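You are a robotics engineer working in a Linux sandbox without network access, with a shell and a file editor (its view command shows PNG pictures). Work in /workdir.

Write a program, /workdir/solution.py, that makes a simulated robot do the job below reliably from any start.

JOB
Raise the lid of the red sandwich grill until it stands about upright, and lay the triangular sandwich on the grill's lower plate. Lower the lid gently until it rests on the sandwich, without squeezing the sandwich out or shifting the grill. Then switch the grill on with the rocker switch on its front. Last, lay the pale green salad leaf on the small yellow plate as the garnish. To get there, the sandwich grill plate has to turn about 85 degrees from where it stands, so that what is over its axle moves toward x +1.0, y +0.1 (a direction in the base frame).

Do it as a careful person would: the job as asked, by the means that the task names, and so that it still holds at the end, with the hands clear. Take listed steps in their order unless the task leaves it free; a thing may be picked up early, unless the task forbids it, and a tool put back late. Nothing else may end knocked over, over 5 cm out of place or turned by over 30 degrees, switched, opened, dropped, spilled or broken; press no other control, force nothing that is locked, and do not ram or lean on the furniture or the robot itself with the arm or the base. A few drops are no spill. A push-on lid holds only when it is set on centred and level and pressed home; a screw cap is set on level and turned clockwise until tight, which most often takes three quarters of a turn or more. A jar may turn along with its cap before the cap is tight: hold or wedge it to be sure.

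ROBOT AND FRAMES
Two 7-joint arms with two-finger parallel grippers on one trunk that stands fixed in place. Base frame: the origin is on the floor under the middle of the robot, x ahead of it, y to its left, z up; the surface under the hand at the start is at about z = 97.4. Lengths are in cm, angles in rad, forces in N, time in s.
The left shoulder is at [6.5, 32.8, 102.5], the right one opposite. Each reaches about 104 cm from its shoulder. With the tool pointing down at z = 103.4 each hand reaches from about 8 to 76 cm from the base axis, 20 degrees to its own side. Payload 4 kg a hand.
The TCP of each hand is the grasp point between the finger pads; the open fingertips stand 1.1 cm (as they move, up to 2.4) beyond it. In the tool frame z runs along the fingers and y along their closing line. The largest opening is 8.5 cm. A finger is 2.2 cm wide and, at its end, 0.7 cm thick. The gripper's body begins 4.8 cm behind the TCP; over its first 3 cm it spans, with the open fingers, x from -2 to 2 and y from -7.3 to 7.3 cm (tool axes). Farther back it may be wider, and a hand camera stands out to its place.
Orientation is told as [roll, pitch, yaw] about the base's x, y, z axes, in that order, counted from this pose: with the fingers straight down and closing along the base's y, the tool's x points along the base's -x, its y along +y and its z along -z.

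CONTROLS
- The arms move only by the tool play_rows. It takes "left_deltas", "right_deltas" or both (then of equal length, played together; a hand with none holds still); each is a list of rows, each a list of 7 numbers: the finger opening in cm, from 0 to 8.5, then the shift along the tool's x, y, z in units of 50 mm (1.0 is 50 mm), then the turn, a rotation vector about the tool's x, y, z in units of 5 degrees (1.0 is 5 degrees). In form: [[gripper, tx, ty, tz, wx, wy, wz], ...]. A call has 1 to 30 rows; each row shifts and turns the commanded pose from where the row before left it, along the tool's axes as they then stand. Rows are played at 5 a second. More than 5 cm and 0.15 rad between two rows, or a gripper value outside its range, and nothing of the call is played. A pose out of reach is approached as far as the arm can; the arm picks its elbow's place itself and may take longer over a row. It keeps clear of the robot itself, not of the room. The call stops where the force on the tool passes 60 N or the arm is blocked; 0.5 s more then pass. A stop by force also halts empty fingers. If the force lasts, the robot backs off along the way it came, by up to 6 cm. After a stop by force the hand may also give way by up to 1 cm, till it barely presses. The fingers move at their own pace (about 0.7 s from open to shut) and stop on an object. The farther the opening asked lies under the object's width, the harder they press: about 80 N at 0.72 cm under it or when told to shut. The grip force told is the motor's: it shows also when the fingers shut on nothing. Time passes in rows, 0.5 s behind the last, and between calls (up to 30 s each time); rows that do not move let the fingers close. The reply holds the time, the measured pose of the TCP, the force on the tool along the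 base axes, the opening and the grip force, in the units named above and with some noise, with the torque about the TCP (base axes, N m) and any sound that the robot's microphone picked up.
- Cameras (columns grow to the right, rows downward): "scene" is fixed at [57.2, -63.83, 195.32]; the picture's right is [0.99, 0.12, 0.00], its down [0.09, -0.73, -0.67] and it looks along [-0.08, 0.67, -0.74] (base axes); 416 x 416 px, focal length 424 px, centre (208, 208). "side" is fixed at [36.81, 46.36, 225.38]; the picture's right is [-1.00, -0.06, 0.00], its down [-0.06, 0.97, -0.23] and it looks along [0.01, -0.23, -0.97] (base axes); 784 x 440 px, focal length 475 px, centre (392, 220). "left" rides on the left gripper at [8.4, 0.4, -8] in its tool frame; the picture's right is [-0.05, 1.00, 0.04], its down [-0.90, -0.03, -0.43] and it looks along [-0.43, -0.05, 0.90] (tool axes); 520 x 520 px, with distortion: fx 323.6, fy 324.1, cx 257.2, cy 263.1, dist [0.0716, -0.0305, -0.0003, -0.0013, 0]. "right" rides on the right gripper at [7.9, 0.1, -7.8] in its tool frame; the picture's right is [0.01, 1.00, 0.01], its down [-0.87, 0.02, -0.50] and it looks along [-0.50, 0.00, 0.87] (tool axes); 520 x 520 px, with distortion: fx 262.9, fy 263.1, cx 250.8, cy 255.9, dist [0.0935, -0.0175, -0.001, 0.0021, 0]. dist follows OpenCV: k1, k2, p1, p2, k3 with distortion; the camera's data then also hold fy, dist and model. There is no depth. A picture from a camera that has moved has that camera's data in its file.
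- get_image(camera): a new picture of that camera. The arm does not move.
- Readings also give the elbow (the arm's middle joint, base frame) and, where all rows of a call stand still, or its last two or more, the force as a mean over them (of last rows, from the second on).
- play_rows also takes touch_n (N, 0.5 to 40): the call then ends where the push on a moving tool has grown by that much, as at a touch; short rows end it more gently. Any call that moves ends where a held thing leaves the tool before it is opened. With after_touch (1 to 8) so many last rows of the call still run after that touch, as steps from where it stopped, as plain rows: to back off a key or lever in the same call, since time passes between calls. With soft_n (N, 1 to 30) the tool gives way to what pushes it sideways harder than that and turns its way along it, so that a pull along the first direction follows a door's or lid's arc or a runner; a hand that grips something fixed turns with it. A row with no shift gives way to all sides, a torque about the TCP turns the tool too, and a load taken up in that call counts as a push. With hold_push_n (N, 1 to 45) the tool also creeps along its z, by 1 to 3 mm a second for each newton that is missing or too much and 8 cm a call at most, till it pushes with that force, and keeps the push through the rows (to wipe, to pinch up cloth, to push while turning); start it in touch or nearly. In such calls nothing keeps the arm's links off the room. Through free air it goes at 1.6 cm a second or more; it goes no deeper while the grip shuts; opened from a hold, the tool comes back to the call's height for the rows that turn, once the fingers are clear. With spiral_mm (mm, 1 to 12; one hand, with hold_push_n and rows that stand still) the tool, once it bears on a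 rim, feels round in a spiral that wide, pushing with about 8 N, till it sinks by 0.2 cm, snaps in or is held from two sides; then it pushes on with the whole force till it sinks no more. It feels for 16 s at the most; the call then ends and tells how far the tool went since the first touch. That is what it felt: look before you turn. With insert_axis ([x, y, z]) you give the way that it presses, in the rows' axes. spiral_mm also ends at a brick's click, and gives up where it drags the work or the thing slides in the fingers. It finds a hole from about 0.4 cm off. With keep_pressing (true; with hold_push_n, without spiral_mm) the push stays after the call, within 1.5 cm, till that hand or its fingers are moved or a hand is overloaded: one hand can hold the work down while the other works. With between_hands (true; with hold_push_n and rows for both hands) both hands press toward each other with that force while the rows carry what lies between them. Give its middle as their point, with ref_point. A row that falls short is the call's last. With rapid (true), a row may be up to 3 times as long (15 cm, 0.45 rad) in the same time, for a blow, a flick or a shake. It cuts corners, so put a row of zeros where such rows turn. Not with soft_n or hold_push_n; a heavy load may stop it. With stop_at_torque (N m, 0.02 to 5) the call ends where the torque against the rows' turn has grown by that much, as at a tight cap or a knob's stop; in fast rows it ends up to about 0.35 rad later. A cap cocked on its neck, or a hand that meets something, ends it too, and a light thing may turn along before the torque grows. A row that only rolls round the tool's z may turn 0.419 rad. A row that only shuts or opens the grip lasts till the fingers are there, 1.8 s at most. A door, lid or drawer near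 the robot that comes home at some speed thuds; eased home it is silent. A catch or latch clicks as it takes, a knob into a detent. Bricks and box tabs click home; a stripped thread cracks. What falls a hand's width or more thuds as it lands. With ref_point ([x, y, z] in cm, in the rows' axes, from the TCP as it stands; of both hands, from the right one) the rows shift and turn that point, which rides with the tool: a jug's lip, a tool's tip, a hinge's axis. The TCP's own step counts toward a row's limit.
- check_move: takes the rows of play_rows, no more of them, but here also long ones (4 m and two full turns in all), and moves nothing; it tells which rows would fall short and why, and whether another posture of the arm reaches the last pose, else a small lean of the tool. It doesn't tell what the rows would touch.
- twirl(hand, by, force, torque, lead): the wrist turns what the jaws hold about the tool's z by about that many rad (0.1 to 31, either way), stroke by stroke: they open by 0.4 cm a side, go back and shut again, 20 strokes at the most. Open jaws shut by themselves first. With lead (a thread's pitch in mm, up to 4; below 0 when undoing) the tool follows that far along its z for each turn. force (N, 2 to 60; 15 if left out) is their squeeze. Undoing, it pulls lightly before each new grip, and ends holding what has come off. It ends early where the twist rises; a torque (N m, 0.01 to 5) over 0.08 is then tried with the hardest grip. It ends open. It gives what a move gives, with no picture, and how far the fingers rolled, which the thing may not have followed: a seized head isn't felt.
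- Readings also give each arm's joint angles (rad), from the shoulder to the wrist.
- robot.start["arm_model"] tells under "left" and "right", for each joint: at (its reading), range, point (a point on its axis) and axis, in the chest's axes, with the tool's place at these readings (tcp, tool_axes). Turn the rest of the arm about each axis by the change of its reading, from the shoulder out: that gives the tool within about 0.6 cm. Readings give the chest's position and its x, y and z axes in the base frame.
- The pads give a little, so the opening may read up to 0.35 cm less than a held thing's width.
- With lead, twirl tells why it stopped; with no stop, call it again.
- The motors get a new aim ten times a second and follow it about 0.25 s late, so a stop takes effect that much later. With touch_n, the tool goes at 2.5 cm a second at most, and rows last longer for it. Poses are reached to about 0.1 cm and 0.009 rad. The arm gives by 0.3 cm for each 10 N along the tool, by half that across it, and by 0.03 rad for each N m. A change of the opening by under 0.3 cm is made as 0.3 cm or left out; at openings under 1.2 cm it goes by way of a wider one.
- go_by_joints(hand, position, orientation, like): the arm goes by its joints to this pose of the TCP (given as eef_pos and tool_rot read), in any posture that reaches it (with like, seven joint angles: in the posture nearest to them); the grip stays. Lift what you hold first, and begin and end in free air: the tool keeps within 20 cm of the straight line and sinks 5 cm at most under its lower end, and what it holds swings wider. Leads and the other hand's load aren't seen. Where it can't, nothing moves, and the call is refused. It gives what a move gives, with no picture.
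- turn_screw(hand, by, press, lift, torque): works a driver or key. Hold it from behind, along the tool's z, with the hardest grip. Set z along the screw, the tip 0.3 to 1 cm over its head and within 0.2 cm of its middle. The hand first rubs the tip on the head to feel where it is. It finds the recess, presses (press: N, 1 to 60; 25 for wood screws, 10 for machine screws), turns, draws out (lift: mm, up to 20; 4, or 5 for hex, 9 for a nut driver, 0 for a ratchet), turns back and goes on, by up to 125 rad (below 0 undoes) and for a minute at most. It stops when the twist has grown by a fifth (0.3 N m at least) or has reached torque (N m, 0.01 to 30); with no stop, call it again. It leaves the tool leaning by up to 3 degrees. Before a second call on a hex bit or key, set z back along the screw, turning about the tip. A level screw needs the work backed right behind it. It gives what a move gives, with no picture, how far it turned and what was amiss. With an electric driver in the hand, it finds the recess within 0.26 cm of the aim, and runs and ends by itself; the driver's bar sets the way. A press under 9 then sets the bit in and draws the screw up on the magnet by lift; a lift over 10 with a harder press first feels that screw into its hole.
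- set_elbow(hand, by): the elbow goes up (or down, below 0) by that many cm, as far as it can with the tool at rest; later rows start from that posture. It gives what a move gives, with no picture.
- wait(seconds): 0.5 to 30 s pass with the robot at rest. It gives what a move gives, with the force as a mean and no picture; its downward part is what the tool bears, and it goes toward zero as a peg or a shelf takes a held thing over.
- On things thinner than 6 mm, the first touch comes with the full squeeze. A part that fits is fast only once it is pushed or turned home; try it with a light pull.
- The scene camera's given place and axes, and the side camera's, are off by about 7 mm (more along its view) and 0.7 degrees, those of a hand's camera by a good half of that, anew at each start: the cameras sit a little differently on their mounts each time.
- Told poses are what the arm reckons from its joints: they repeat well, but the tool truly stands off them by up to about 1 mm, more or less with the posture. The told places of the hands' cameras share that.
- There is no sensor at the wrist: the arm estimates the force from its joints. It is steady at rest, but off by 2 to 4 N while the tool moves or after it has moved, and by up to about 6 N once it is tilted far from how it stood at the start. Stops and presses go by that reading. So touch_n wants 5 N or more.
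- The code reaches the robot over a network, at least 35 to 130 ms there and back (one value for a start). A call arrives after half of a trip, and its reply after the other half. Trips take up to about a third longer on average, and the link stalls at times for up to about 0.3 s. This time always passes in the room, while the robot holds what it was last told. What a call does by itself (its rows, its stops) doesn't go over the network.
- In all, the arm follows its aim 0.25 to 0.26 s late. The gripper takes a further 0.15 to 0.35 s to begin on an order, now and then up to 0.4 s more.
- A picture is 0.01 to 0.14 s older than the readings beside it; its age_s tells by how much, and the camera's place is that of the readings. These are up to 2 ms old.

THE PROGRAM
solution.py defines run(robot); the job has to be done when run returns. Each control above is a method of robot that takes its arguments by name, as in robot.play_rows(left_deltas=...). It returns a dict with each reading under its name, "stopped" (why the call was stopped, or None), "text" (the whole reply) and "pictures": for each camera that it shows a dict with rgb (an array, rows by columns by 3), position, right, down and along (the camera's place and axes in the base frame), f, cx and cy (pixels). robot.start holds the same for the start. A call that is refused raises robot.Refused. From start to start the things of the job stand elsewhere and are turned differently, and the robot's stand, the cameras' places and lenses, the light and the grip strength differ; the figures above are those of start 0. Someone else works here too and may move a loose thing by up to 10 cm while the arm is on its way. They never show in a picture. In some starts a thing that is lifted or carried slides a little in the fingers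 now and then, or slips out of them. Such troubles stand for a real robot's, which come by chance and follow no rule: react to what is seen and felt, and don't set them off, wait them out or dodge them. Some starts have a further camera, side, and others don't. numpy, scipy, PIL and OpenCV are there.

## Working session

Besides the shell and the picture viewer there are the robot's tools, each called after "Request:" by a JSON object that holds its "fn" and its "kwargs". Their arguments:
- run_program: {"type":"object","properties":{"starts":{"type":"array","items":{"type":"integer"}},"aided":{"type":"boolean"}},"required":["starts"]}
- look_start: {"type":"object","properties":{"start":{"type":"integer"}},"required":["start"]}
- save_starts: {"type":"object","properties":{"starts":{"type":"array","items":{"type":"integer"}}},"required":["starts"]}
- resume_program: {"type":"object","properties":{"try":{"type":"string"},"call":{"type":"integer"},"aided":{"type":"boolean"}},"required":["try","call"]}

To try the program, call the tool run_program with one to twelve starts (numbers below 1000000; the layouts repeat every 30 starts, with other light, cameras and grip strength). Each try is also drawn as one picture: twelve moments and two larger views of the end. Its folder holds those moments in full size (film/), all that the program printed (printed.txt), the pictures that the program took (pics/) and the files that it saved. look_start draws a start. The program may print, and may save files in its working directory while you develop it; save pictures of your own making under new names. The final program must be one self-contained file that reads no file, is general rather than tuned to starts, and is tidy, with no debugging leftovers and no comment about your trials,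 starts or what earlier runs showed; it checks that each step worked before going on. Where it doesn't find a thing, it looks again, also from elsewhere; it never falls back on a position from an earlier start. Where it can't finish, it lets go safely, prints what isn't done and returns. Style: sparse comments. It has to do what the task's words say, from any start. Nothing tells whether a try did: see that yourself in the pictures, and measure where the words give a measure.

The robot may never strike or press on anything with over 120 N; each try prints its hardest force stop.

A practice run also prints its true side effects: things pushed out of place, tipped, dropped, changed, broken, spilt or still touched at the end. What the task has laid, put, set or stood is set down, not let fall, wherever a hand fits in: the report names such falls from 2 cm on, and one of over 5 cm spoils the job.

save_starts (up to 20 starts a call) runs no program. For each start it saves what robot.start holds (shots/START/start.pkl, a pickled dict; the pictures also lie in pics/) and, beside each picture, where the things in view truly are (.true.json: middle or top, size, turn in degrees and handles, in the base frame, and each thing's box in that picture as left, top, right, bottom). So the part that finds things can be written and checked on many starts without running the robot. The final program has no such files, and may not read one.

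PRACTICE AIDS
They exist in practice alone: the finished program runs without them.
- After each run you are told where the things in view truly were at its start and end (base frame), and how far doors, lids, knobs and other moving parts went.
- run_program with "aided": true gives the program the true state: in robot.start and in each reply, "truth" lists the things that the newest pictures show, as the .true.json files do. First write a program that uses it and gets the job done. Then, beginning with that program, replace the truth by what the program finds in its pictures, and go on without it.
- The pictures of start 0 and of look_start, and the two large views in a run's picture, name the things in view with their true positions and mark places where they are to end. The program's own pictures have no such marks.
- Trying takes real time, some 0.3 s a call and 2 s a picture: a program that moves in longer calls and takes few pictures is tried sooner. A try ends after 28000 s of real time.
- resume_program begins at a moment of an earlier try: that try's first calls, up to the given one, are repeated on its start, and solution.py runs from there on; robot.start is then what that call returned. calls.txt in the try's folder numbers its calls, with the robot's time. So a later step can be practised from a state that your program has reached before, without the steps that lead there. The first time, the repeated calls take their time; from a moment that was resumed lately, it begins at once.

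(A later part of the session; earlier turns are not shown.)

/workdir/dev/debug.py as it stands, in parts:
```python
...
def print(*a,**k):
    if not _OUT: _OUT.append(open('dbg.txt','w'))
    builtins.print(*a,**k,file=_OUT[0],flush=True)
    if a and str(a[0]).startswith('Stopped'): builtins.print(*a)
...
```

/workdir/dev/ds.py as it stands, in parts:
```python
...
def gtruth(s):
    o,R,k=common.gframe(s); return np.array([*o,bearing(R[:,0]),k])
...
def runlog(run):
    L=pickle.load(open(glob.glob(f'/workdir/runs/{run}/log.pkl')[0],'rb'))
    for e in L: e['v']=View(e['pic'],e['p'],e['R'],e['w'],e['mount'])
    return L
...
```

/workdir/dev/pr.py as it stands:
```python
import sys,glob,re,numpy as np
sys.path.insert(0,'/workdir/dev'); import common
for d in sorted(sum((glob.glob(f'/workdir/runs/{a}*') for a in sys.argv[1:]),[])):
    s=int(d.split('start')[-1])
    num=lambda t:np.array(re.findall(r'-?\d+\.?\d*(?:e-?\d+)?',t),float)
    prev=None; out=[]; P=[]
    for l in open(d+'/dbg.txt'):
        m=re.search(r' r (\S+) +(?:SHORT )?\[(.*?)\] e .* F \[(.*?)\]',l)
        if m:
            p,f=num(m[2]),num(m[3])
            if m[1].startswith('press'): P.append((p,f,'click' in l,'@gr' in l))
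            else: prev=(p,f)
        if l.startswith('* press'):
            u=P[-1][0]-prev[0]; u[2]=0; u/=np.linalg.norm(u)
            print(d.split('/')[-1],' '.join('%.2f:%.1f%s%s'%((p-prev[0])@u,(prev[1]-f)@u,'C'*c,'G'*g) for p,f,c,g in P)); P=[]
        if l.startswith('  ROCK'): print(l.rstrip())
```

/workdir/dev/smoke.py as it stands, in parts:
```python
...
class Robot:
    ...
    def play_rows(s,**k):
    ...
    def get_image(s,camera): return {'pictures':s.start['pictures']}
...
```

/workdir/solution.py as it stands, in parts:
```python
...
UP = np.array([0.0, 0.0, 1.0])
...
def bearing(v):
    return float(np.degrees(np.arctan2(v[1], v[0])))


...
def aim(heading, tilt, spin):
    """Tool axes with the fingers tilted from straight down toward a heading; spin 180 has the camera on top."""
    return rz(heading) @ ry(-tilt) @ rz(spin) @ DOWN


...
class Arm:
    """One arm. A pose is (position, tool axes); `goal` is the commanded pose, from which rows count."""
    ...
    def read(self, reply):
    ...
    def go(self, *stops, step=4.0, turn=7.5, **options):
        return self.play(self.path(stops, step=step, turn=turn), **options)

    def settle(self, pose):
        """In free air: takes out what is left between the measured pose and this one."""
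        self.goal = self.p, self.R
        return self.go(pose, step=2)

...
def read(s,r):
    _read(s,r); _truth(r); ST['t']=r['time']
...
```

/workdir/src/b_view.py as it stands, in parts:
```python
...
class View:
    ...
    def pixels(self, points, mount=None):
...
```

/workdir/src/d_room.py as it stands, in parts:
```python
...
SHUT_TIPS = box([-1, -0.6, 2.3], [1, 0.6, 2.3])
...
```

```bash
cd /workdir; python3 dev/sm.py 019; python3 dev/pr.py 019; grep -o 'F \[[^]]*\]\|rock[-0-9.,]*\|^\* press.*' runs/019_start6/dbg.txt | grep -B1 'rock\|press' | grep -v '^--' | paste -s -d' ' | tr -s ' ' | sed 's/\* press/\n/g' | awk '{print substr($0,length($0)-330)}'
```

```text
019_start24 g[-0.26 -0.13 -0.14] yaw-0.2 k0.3 m0.99 H0,0,42,90,0 top100 bar0.2[-0.2,0.9] J sa:t20h-94w86 w6.64/3.5 H0,0,42,90,0 top66 bar0.7[-0.6,1.3] pr:t40h8w158 <183:draw_out_leaf<swit@lf[38.6,-1.3,95.6](-172.0,0)> pr:t40h8w143 L52 PT4 L251 le:t30h-82w278 
    F ['10@49:swing<rais', '9@46:swing<rais', '9@127:swing<let_'] qmax [2.2 0.8 2.5 2.1 1.3 1.8 2.5] q6min -0.2
019_start6 g[-0.2  -0.04  0.16] yaw-0.2 k0.2 m0.99 H0,0,28,90,0 top99 bar0.4[-1.0,0.6] sa:t30h152w152 w5.95/3.0 J H0,0,28,90,0 top66 bar0.8[-0.6,1.0] pr:t45h46w166 pr:t45h46w166 L47 PF13 L55 pr:t50h46w181 L40 PF21 L37 pr:t50h46w181 L37 <278:press<switch_on<_r@gr[64.4,13.7,88.8](-88.0,0)> PF14 L35 pr:t50h46w181 L36 PF17 L37 
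   Stopped: the grill's lamp did not come on. Not done: switching the grill on, laying the leaf on the plate. 
    F ['23@230:press<swit', '20@327:press<swit', '20@229:press<swit'] qmax [2.2 0.9 2.6 2.3 2.5 1.6 1.9] q6min 0.3
019_start8 g[ 0.14 -0.07 -0.23] yaw-0.1 k-0.9 m0.98 H0,0,42,90,0 top100 bar-0.4[-1.9,-0.0] sa:t20h86w266 sa:t20h84w264 w6.12/3.3 J H0,0,42,90,0 top66 bar0.9[-1.3,1.4] pr:t55h48w183 pr:t55h48w183 L59 PT2 L255 le:t30h-17w343 
    F ['9@50:swing<rais', '8@67:swing<rais', '8@226:grip<pick<'] qmax [1.6 0.9 2.4 2.1 2.5 1.7 2.2] q6min -0.5
019_start24 0.06:0.6 0.14:0.3 0.33:1.3 0.41:0.8 0.56:0.9 0.67:1.9 0.74:3.5 0.92:1.4C
019_start6 0.00:-0.3 0.18:-0.2 0.36:0.3 0.47:1.0 0.57:1.7 0.57:3.9 0.56:5.8 0.57:6.4 0.60:7.3 0.76:5.8 0.85:6.2 0.87:9.0 0.91:8.4 0.93:11.4
019_start6 0.11:-0.9 0.24:-0.9 0.33:-0.9 0.47:-1.1 0.56:0.3 0.70:0.8 0.77:3.0 0.77:4.0 0.78:6.3 0.81:6.6 0.82:8.0 0.88:7.7 1.10:6.1 1.13:8.2 1.15:9.1 1.16:11.5 1.17:12.2 1.19:14.2 1.20:17.1
019_start6 0.16:-0.2 0.35:-1.7 0.44:-1.5 0.62:-1.8 0.72:-1.5 0.83:-0.6 0.86:1.5 0.89:3.6 0.89:4.5 0.89:7.2 0.90:9.7 0.95:7.9 1.03:7.6 1.09:7.8 1.14:8.9 1.30:8.0 1.35:9.3 1.47:9.5 1.51:9.3 1.64:8.6G
019_start6 0.13:-0.8 0.21:-0.7 0.35:-0.2 0.47:-1.6 0.62:-0.7 0.76:-0.3 0.87:-0.7 1.00:-0.7 1.08:0.6 1.11:2.4 1.13:4.4 1.16:7.3 1.19:7.2 1.22:7.7 1.42:6.8 1.45:9.6 1.46:10.1 1.47:12.3 1.51:13.3 1.52:15.4
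019_start8 0.12:0.3 0.33:1.3C
rock-0.57,0.20,-0.58 F [-7.2 0.8 0.3] rock-0.58,0.22,-0.64 F [-7.9 1. 0.8] rock-0.57,0.24,-0.65 F [-8.9 1.9 -1.3] rock-0.56,0.31,-0.80 F [-7.6 2.9 -2.2] rock-0.41,0.33,-1.01 F [-7.9 2.4 -2.3] rock-0.32,0.34,-1.12 F [-10.5 0.9 -0.4] rock-0.30,0.34,-1.15 F [-10. 1.6 -0.3] rock-0.25,0.31,-1.16 F [-12.8 0.2 1.7] rock-0.23,0.31,-1.18 
 rock-0.43,0.35,-0.53 F [-10.8 1.8 1.5] rock-0.41,0.47,-0.63 F [-9.8 3.4 0.7] rock-0.23,0.61,-0.73 F [-12.1 3.5 2.2] rock-0.20,0.61,-0.74 F [-13. 3.3 3.7] rock-0.19,0.63,-0.76 F [-15. 1.9 5.8] rock-0.17,0.64,-0.77 F [-16. 2.4 6.4] rock-0.16,0.64,-0.77 F [-17.8 1.5 7.9] rock-0.15,0.66,-0.79 F [-20.7 0.8 10. ] rock-0.13,0.66,-0.83 
ck-0.42,0.38,-0.90 F [-11. 2.1 2.7] rock-0.36,0.46,-0.97 F [-11.7 3.5 -0.4] rock-0.32,0.49,-1.16 F [-13. 4.1 0.2] rock-0.28,0.52,-1.24 F [-11.8 3.3 -1.9] rock-0.22,0.65,-1.39 F [-13. 2.6 -0.9] rock-0.18,0.69,-1.41 F [-13.4 3.2 -1. ] rock-0.16,0.71,-1.47 F [-13.4 4. 0.7] rock-0.11,0.74,-1.53 F [-12.9 4.7 0.9] rock-0.09,0.76,-1.57 
-0.41,0.31,-0.27 F [-9.6 0.9 1. ] rock-0.40,0.39,-0.31 F [-10.2 1.2 1.4] rock-0.37,0.43,-0.34 F [-9.4 1.7 2.1] rock-0.21,0.61,-0.42 F [-11.8 -0.1 4.8] rock-0.18,0.61,-0.42 F [-12.4 0.4 4.7] rock-0.18,0.62,-0.43 F [-14.4 -0.8 6.6] rock-0.16,0.62,-0.43 F [-15.6 -0.3 8.3] rock-0.13,0.63,-0.46 F [-17.4 -1.4 9. ] rock-0.12,0.64,-0.47 
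 False
```

```bash
cd /workdir; for s in 24 8; do grep -o 'F \[[^]]*\]\|rock[-0-9.,]*\|^\* press.*' runs/019_start$s/dbg.txt | grep -B1 'rock\|press' | grep -v '^--' | paste -s -d' ' | tr -s ' ' | awk '{print substr($0,length($0)-200)}'; done; cd dev; python3 - <<'E'
from ds import *
ims=[]
for r in ('019_start6','019_start24','019_start8'):
    L=runlog(r); E=[e for e in L if e['who'].startswith('switch_on')]
    e=E[0]; t=e['truth']['sandwich grill switch']
    if r.endswith('6'): print(t)
    v=e['v']; uv=v.pixels(np.array(t['pivot']))[0].astype(int)
    im=v.rgb.astype(np.uint8).copy(); sc=4; im=cv2.resize(im,None,fx=sc,fy=sc,interpolation=cv2.INTER_CUBIC)
    for q in v.pixels(e['p']+SHUT_TIPS@e['R'].T): cv2.circle(im,tuple(((q+.5)*sc).astype(int).tolist()),3,(0,255,255),-1)
    cv2.circle(im,tuple(((uv+.5)*sc).astype(int).tolist()),3,(0,255,0),-1)
    im=(255*(im/255.)**0.6).astype(np.uint8)
    ims.append(im[(uv[1]-55)*sc:(uv[1]+55)*sc,(uv[0]-55)*sc:(uv[0]+55)*sc])
cv2.imwrite('/workdir/pics/s.png',np.hstack(ims)[...,::-1])
E
```

```text
 0. ] rock-0.76,-0.10,-0.91 F [-0.7 -0.4 0.7] rock-0.62,-0.12,-0.94 F [-1.8 -1.1 0.3] rock-0.51,-0.03,-0.93 F [-3.5 -1.2 -0.1] rock-0.44,-0.07,-0.92 F [-1.3 -0.5 1.4] rock-0.26,-0.10,-1.01 * press True
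F [ 0.7 -0.6 2.1] rock-0.49,0.13,-0.99 F [-0.1 -1.9 1.7] rock-0.28,0.14,-1.03 * press True
{'name': 'sandwich grill switch', 'centre': [51.5, 3.0, 88.3], 'handles': [[51.3, 3.0, 87.6]], 'moves': 'turns', 'axis': [0.02, -1.0, 0.0], 'pivot': [51.7, 3.0, 88.3], 'now': -7.0, 'shut_open': [-7.0, 7.0]}
```

View /workdir/pics/s.png

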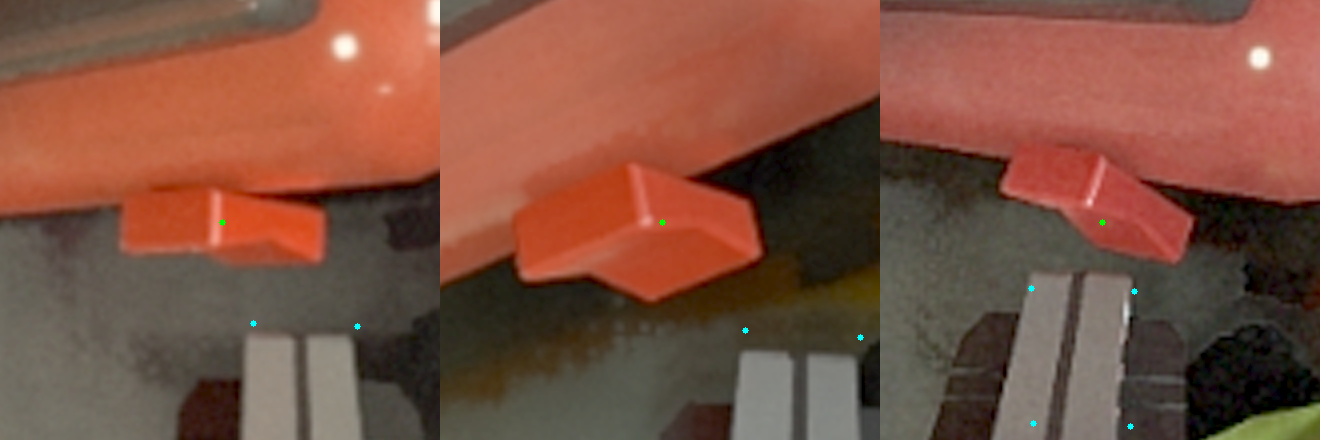

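```bash
cd /workdir; grep -n 'steady_grill' runs/019_start6/dbg.txt | head -8 | cut -c1-220; grep -n -A2 '^\* steady_grill' runs/019_start6/dbg.txt | head -3 | cut -c1-200; awk '$0 ~ / 2[01][0-9]\./' runs/019_start6/calls.txt | head -14 | cut -c1-120; head -3 runs/019_start6/calls.txt | cut -c1-150
```

```text
168: 205 l grip<take_bar<steady_grill  [ 31.73  49.9  123.11] e [-0.27 -0.1   0.11] w4.8/0.1 F [ 2.4  0.  -0.7] q [-0.3 -0.3  0.3  1.5  0.   1.5  0.4] bar4.1,27.2
170: 210 l take_bar<steady_grill<swit  [ 45.52  14.15 104.11] e [-0.03 -0.02 -0.01] w4.8/0.1 F [ 1.3  0.2 -1. ] q [ 0.3  0.  -0.2  1.9  0.1  0.7  1.1] bar-0.3,5.1
171: 211 l take_bar<steady_grill<swit  [47.54 13.36 99.56] e [ 0.01  0.02 -0.05] w4.8/0.0 F [ 1.2 -0.5  0. ] q [ 0.3  0.2 -0.2  2.   0.1  0.6  1.1] bar-0.3,0.2
172: 212 l grip<take_bar<steady_grill  [47.7  13.36 99.6 ] e [ 0.17  0.02 -0.01] w2.05/14.6 F [ 4.5 -0.1  0.4] q [ 0.3  0.2 -0.2  2.   0.1  0.6  1.1] bar0.1,0.4
174:* steady_grill None
215: 251 l grip<take_bar<steady_grill  [ 31.96  50.02 123.03] e [-0.04  0.02  0.03] w4.83/0.0 F [ 2.  -0.2 -0.5] q [-0.3 -0.2  0.3  1.5 -0.   1.5  0.4] bar3.6,27.0
217: 257 l take_bar<steady_grill<swit  [ 45.71  14.18 104.02] e [ 0.16  0.01 -0.1 ] w4.83/0.1 F [ 2.4  0.7 -0.6] q [ 0.3  0.1 -0.2  1.9  0.1  0.7  1.1] bar-0.1,5.0
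218: 258 l take_bar<steady_grill<swit  [47.51 13.31 99.55] e [-0.02 -0.03 -0.06] w4.83/0.0 F [1.9 0.8 0.2] q [ 0.3  0.2 -0.2  2.   0.1  0.6  1.1] bar-0.3,0.3
174:* steady_grill None
175- 214 r switch_on<_run_code<_run_m  [48.37  2.37 88.94] e [-0.01 -0.13 -0.13] w0.0/55.4 F [-2.7  1.9 -0.7] q [-1.9 -0.7 -2.2  2.3 -2.3  0.9  1.4]
176- 214 r switch_on<_run_code<_run_m  [48.4   2.5  89.15] e [0.02 0.   0.08] w0.0/55.6 F [-2.1  1.1 -1.2] q [-1.9 -0.7 -2.2  2.3 -2.3  0.9  1.4]
114 203.4 s play_rows
115 204.7 s play_rows
116 208.8 s play_rows
117 209.6 s play_rows
118 210.9 s play_rows
119 212.3 s play_rows
120 213.7 s play_rows
121 214.5 s play_rows
122 214.6 s get_image
123 215.4 s play_rows
124 216.2 s play_rows
125 217.0 s play_rows
126 217.8 s play_rows
127 218.5 s play_rows
1 1.0 s play_rows
2 9.5 s go_by_joints
3 10.4 s play_rows
```

```bash
cd /workdir; cat > dev/x_rock2.py <<'E'

def run(robot):
    im=robot.get_image(camera='right'); st=dict(robot.start); st['pictures']=im['pictures']
    class Rb:
        start=st; Refused=robot.Refused; play_rows=staticmethod(robot.play_rows); get_image=staticmethod(robot.get_image)
    arm=Arm(Rb,'right'); arm.opening=0
    sw=[t for t in im['truth'] if 'switch' in t['name']][0]; pv=np.array(sw['pivot']); a=np.array(sw['axis']); u=np.array([-a[1],a[0],0]); l=np.cross(UP,u)
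    R=aim(bearing(u)+15,45,150); C=SHUT_TIPS@R.T; lead=C[(C@u).argmax()]; B=np.array([u,l,UP])
    at=lambda x,y,z:(pv+np.array([x,y,z])@B-lead,R)
    arm.go(at(-4,0,1.5),step=1); arm.go(at(-1.1,0,-.7),step=1); arm.settle(at(-1.1,0,-.7))
    def probe(y,z,lim,out=False):
        arm.go(at(-1.1,y,z)); arm.go(at(-.85,y,z)); f0=arm.force
        for x in np.arange(-.7,1.2,.12):
            arm.go(at(x,y,z)); f=B@(f0-arm.force); q=B@(arm.p+lead-pv)
            if out: print(q.round(2),f.round(1),'click' in arm.text)
            if f[0]>lim or 'click' in arm.text: break
        if not out: print(q.round(2),f.round(1))
        arm.go(at(-1.1,y,z))
    for z in (0,-.5,-.8,-1,-1.15,-1.3): probe(0,z,3)
    for y in (-.8,-.6,-.4,.4,.6,.8): probe(y,-.7,3)
    probe(0,-.75,22,True)
E
cat src/[a-e]_*.py dev/x_rock2.py > solution.py
```

```text
(no output)
```

Request:
{"fn": "resume_program", "kwargs": {"try": "019_start6", "call": 119, "aided": true}}

```text
start 6: the program ran to its end; ended at 312 s after 124 calls; force stops 0; side effects: grill lid is still touched; picture: runs/020_start6/film.png
truly, at the start (base frame, cm): sandwich grill plate middle [62.0, 13.6, 94.4], turned to -0.0 degrees (shut 0.0, open 100.0); sandwich middle [36.9, 12.4, 87.8], turned 152.0 degrees; sandwich grill switch middle [51.5, 3.0, 88.3], turned to -7.0 degrees (shut -7.0, open 7.0); endive leaf middle [33.9, 1.7, 86.3], turned 121.0 degrees; used plate middle [39.6, -17.6, 86.6], turned -32.0 degrees; toaster oven temperature dial middle [51.9, 43.3, 103.8], turned to 0.0 degrees (shut 0.0, open 270.0); rice cup middle [39.6, -39.6, 89.7], turned -51.0 degrees; toaster oven timer dial middle [51.9, 43.3, 94.5], turned to 0.0 degrees (shut 0.0, open 270.0); rice cooker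 heat dial middle [52.4, -22.3, 90.6], turned to 210.0 degrees (shut 210.0, open 0.0); popping corn cup middle [49.2, -49.4, 89.7], turned -139.0 degrees; rice cooker lid middle [64.7, -22.1, 105.9], turned -89.0 degrees; rice cooker middle [64.7, -22.1, 94.6], turned -89.0 degrees; toaster oven door middle [52.8, 64.0, 99.2], turned to -0.0 degrees (shut 0.0, open 88.0); sandwich grill middle [64.2, 13.6, 88.8], turned -89.0 degrees; can cupboard drawer middle [47.9, 28.8, 72.1], slid to 0.0 (shut 0.0, open 38.3); popcorn bowl middle [54.8, -64.3, 89.7], turned -120.0 degrees
truly, at the end (base frame, cm): sandwich grill plate middle [63.0, 14.0, 97.0], turned to 11.2 degrees (shut 0.0, open 100.0); sandwich middle [62.1, 12.9, 92.9]; second sandwich grill plate top [62.9, 14.0, 91.2], turned -87.0 degrees; sandwich grill switch middle [52.2, 3.1, 88.3], turned to -7.0 degrees (shut -7.0, open 7.0); endive leaf middle [34.4, 7.3, 86.3], turned 54.0 degrees; used plate middle [39.6, -17.6, 86.6], turned -32.0 degrees; sandwich grill middle [64.5, 14.1, 88.8], turned -87.0 degrees; rice cooker heat dial middle [52.4, -22.3, 90.6], turned to 210.0 degrees (shut 210.0, open 0.0); rice cooker middle [64.7, -22.1, 94.6], turned -89.0 degrees; toaster oven temperature dial middle [51.9, 43.3, 103.8], turned to 0.0 degrees (shut 0.0, open 270.0); toaster oven timer dial middle [51.9, 43.3, 94.5], turned to 0.0 degrees (shut 0.0, open 270.0); can cupboard drawer middle [47.9, 28.8, 72.1], slid to 0.0 (shut 0.0, open 38.3); rice cooker lid middle [64.7, -22.1, 105.9], turned -89.0 degrees; sandwich grill cord middle [83.2, 4.5, 89.5]; rice cup middle [39.6, -39.6, 89.7], turned -51.0 degrees; toaster oven cord middle [84.9, 35.1, 90.4]
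truly, parts that move: sandwich grill plate turns from 0 (shut) to 100 (open) degrees: -0 at the start, -0 to 100 on the way, 11.2 at the end; sandwich grill switch turns from -7 (shut) to 7 (open) degrees: -7 at the start, -7 to -6.4 on the way, -7 at the end; toaster oven temperature dial turns from 0 (shut) to 270 (open) degrees: 0 at the start, 0 to 0 on the way, 0 at the end; toaster oven timer dial turns from 0 (shut) to 270 (open) degrees: 0 at the start, 0 to 0 on the way, 0 at the end; rice cooker heat dial turns from 210 (shut) to 0 (open) degrees: 210 at the start, 210 to 210 on the way, 210 at the end; toaster oven door turns from 0 (shut) to 88 (open) degrees: -0 at the start, -0 to -0 on the way, -0 at the end; can cupboard drawer slides from 0 (shut) to 383 (open) mm: 0 at the start, 0 to 0 on the way, 0 at the end
[-0.44 -0.    0.01] [3.6 0.8 0. ]
[-0.49  0.01 -0.46] [4.  0.8 1.4]
[-0.52 -0.04 -0.69] [ 3.3 -1.  -1.5]
[-0.45 -0.01 -0.95] [ 4.3 -1.1 -0.3]
[-0.48 -0.03 -0.98] [ 3.1  0.1 -0.7]
[-0.48 -0.02 -0.96] [ 3.9 -0.6 -2.6]
[ 0.14 -0.93 -0.61] [ 5.6  1.2 -1.5]
[ 0.06 -0.86 -0.55] [ 3.6  2.4 -0.8]
[ 0.04 -0.78 -0.59] [ 4.2  3.1 -0.3]
[-0.54  0.2  -0.58] [ 4.7 -0.6 -0.1]
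[-0.5   0.38 -0.48] [ 3.9  1.4 -2.3]
[-0.53  0.6  -0.52] [ 3.9  0.5 -1. ]
[-0.75 -0.25 -0.5 ] [-0.8  0.1  0.4] False
[-0.54 -0.26 -0.53] [-0.7 -0.2 -0.2] False
[-0.53 -0.19 -0.52] [ 1.3  0.7 -0.2] False
[-0.52 -0.19 -0.52] [ 3.2  0.5 -0.2] False
[-0.52 -0.19 -0.52] [ 5.8  0.6 -0.8] False
[-0.51 -0.19 -0.52] [ 8.3  0.6 -1.4] False
[-0.51 -0.19 -0.51] [10.2  1.7 -1.8] False
[-0.46 -0.2  -0.49] [11.6  1.9 -3. ] False
[-0.44 -0.2  -0.48] [13.9  2.7 -3.8] False
[-0.35 -0.2  -0.49] [14.9  2.4 -3.3] False
[-0.19 -0.21 -0.45] [14.   2.3 -2.6] False
[-0.15 -0.2  -0.46] [14.9  2.6 -2.7] False
[-0.03 -0.19 -0.46] [15.7  3.1 -2.7] False
[ 0.11 -0.19 -0.45] [14.5  2.6 -1.7] False
[ 0.26 -0.2  -0.48] [16.4  2.9 -2.9] False
[ 0.43 -0.11 -0.48] [15.7  1.  -2.3] False
```

```bash
cd /workdir; python3 - <<'E'
s=open('dev/x_rock2.py').read()
i=s.index("    def probe")
s=s[:i]+'''    r=robot.play_rows(left_deltas=[[1.55,0,0,0,0,0,0]]); print(r['left_width'],r['left_gripper_force'],r['left_force'])
    arm.go(at(-1.1,0,-2),step=0.07,touch_n=5); print('touch',(B@(arm.p+lead-pv)).round(2),round(arm.p[2]+C[:,2].min(),2),arm.force,arm.stopped)
    arm.settle(at(-1.1,0,-.72)); arm.settle(at(-1.0,0,-.72)); f0=arm.force; z=-.72
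    for x in np.arange(-.85,2.5,.12):
        arm.go(at(x,0,z)); f=B@(f0-arm.force); q=B@(arm.p+lead-pv)
        print(q.round(2),f.round(1),'click' in arm.text)
        if f[0]>2: z-=0.025
        if f[0]>30 or 'click' in arm.text or q[0]>0.4: break
'''
open('dev/x_rock2.py','w').write(s)
E
cat src/[a-e]_*.py dev/x_rock2.py > solution.py; cd dev; python3 -c "
from ds import *
print(gtruth(6))"
```

```text
[64.15 13.67 85.7   1.21  0.88]
```

Request:
{"fn": "resume_program", "kwargs": {"try": "019_start6", "call": 119, "aided": true}}

```text
start 6: the program ran to its end; ended at 235 s after 25 calls; force stops 0; side effects: worktop l is still touched; grill switch is still touched; grill lid is still touched; picture: runs/021_start6/film.png
truly, at the start (base frame, cm): sandwich grill plate middle [62.0, 13.6, 94.4], turned to -0.0 degrees (shut 0.0, open 100.0); sandwich middle [36.9, 12.4, 87.8], turned 152.0 degrees; sandwich grill switch middle [51.5, 3.0, 88.3], turned to -7.0 degrees (shut -7.0, open 7.0); endive leaf middle [33.9, 1.7, 86.3], turned 121.0 degrees; used plate middle [39.6, -17.6, 86.6], turned -32.0 degrees; toaster oven temperature dial middle [51.9, 43.3, 103.8], turned to 0.0 degrees (shut 0.0, open 270.0); rice cup middle [39.6, -39.6, 89.7], turned -51.0 degrees; toaster oven timer dial middle [51.9, 43.3, 94.5], turned to 0.0 degrees (shut 0.0, open 270.0); rice cooker heat dial middle [52.4, -22.3, 90.6], turned to 210.0 degrees (shut 210.0, open 0.0); popping corn cup middle [49.2, -49.4, 89.7], turned -139.0 degrees; rice cooker lid middle [64.7, -22.1, 105.9], turned -89.0 degrees; rice cooker middle [64.7, -22.1, 94.6], turned -89.0 degrees; toaster oven door middle [52.8, 64.0, 99.2], turned to -0.0 degrees (shut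 0.0, open 88.0); sandwich grill middle [64.2, 13.6, 88.8], turned -89.0 degrees; can cupboard drawer middle [47.9, 28.8, 72.1], slid to 0.0 (shut 0.0, open 38.3); popcorn bowl middle [54.8, -64.3, 89.7], turned -120.0 degrees
truly, at the end (base frame, cm): sandwich grill plate middle [63.2, 14.0, 97.0], turned to 11.4 degrees (shut 0.0, open 100.0); sandwich middle [62.3, 12.8, 93.0]; sandwich grill switch middle [52.4, 3.0, 88.3], turned to -6.7 degrees (shut -7.0, open 7.0); endive leaf middle [34.4, 7.3, 86.3], turned 54.0 degrees; used plate middle [39.6, -17.6, 86.6], turned -32.0 degrees; sandwich grill middle [64.7, 14.0, 88.9], turned -87.0 degrees; rice cooker heat dial middle [52.4, -22.3, 90.6], turned to 210.0 degrees (shut 210.0, open 0.0); rice cooker middle [64.7, -22.1, 94.6], turned -89.0 degrees; toaster oven temperature dial middle [51.9, 43.3, 103.8], turned to 0.0 degrees (shut 0.0, open 270.0); toaster oven timer dial middle [51.9, 43.3, 94.5], turned to 0.0 degrees (shut 0.0, open 270.0); can cupboard drawer middle [47.9, 28.8, 72.1], slid to 0.0 (shut 0.0, open 38.3); rice cooker lid middle [64.7, -22.1, 105.9], turned -89.0 degrees; sandwich grill cord middle [83.3, 4.3, 89.5]; rice cup middle [39.6, -39.6, 89.7], turned -51.0 degrees
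truly, parts that move: sandwich grill plate turns from 0 (shut) to 100 (open) degrees: -0 at the start, -0 to 11.5 on the way, 11.4 at the end; sandwich grill switch turns from -7 (shut) to 7 (open) degrees: -7 at the start, -7 to -6.1 on the way, -6.7 at the end; toaster oven temperature dial turns from 0 (shut) to 270 (open) degrees: 0 at the start, 0 to 0 on the way, 0 at the end; toaster oven timer dial turns from 0 (shut) to 270 (open) degrees: 0 at the start, 0 to 0 on the way, 0 at the end; rice cooker heat dial turns from 210 (shut) to 0 (open) degrees: 210 at the start, 210 to 210 on the way, 210 at the end; toaster oven door turns from 0 (shut) to 88 (open) degrees: -0 at the start, -0 to -0 on the way, -0 at the end; can cupboard drawer slides from 0 (shut) to 383 (open) mm: 0 at the start, 0 to 0 on the way, 0 at the end
2.05 44.1 [5.1, -1.0, 0.2]
touch [-1.04  0.06 -0.95] 85.7 [-2.6  1.4  0. ] stopped in row 10 (right hand): the force on the tool changed by as much as was asked; the commanded pose now lies on the row's line, as far along as the tool got
[-0.78 -0.04 -0.71] [-1.6 -1.4  0. ] False
[-0.69  0.02 -0.73] [-0.4 -0.8 -0.7] False
[-0.57 -0.04 -0.73] [-0.8 -0.8 -1.3] False
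[-0.54 -0.04 -0.74] [ 1.4 -0.6 -1.5] False
[-0.53 -0.03 -0.73] [ 3.4  0.2 -0.9] False
[-0.52 -0.03 -0.72] [ 6.1  0.7 -2.8] False
[-0.52 -0.03 -0.72] [ 9.   1.2 -3.7] False
[-0.51 -0.01 -0.72] [ 9.   0.9 -3.5] False
[-0.46  0.03 -0.72] [12.4  1.7 -4.8] False
[-0.4   0.04 -0.74] [13.8  2.4 -4.7] False
[-0.32  0.04 -0.78] [14.9  1.9 -4.6] False
[-0.08  0.05 -0.96] [10.1  0.4 -1.2] False
[ 0.02  0.04 -0.98] [10.2  0.6 -0.4] False
[ 0.13  0.05 -0.96] [10.4  0.9 -1.6] False
[ 0.24  0.05 -0.99] [12.7  1.  -2.8] False
[ 0.34  0.1  -0.98] [12.8 -0.2 -2.5] False
[ 0.46  0.15 -0.97] [12.2 -0.6 -3.5] False
```

```bash
cd /workdir; for d in runs/01[0-9]_*; do [ -f $d/dbg.txt ] && echo $d $(grep '@rk' $d/dbg.txt | grep -o 'F \[[^]]*\]\|@rk[-0-9.]*' | tr -s ' ' | paste -s -d' ' | cut -c1-420); done
```

```text
runs/014_start10
runs/014_start22
runs/014_start24
runs/014_start29
runs/014_start4
runs/014_start6
runs/015_start22
runs/015_start24
runs/015_start29
runs/015_start6
runs/016_start22 F [-4.5 1.3 -0.1] @rk-6.1 F [-4.6 2. 3.1] @rk7.0
runs/016_start24 F [-3.6 -1.1 1.2] @rk-6.1 F [-2.3 -1.1 1.9] @rk7.0
runs/016_start29 F [-4.4 0. -0.3] @rk-6.5 F [-7.2 -1. 1.6] @rk-3.0 F [-6.7 0.2 1.5] @rk7.0
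runs/016_start6
runs/019_start24 F [-3.5 -1.2 -0.1] @rk-6.1 F [-1.3 -0.5 1.4] @rk7.0
runs/019_start6 F [-12.8 0.2 1.7] @rk-6.4 F [-1.6 1.1 -1. ] @rk-7.0 F [-20.7 0.8 10. ] @rk-6.4 F [-1.8 2.1 -1. ] @rk-7.0 F [-11.7 3.5 -0.4] @rk-6.5 F [-1.9 1.8 -1.6] @rk-7.0
runs/019_start8 F [-0.1 -1.9 1.7] @rk7.0
```

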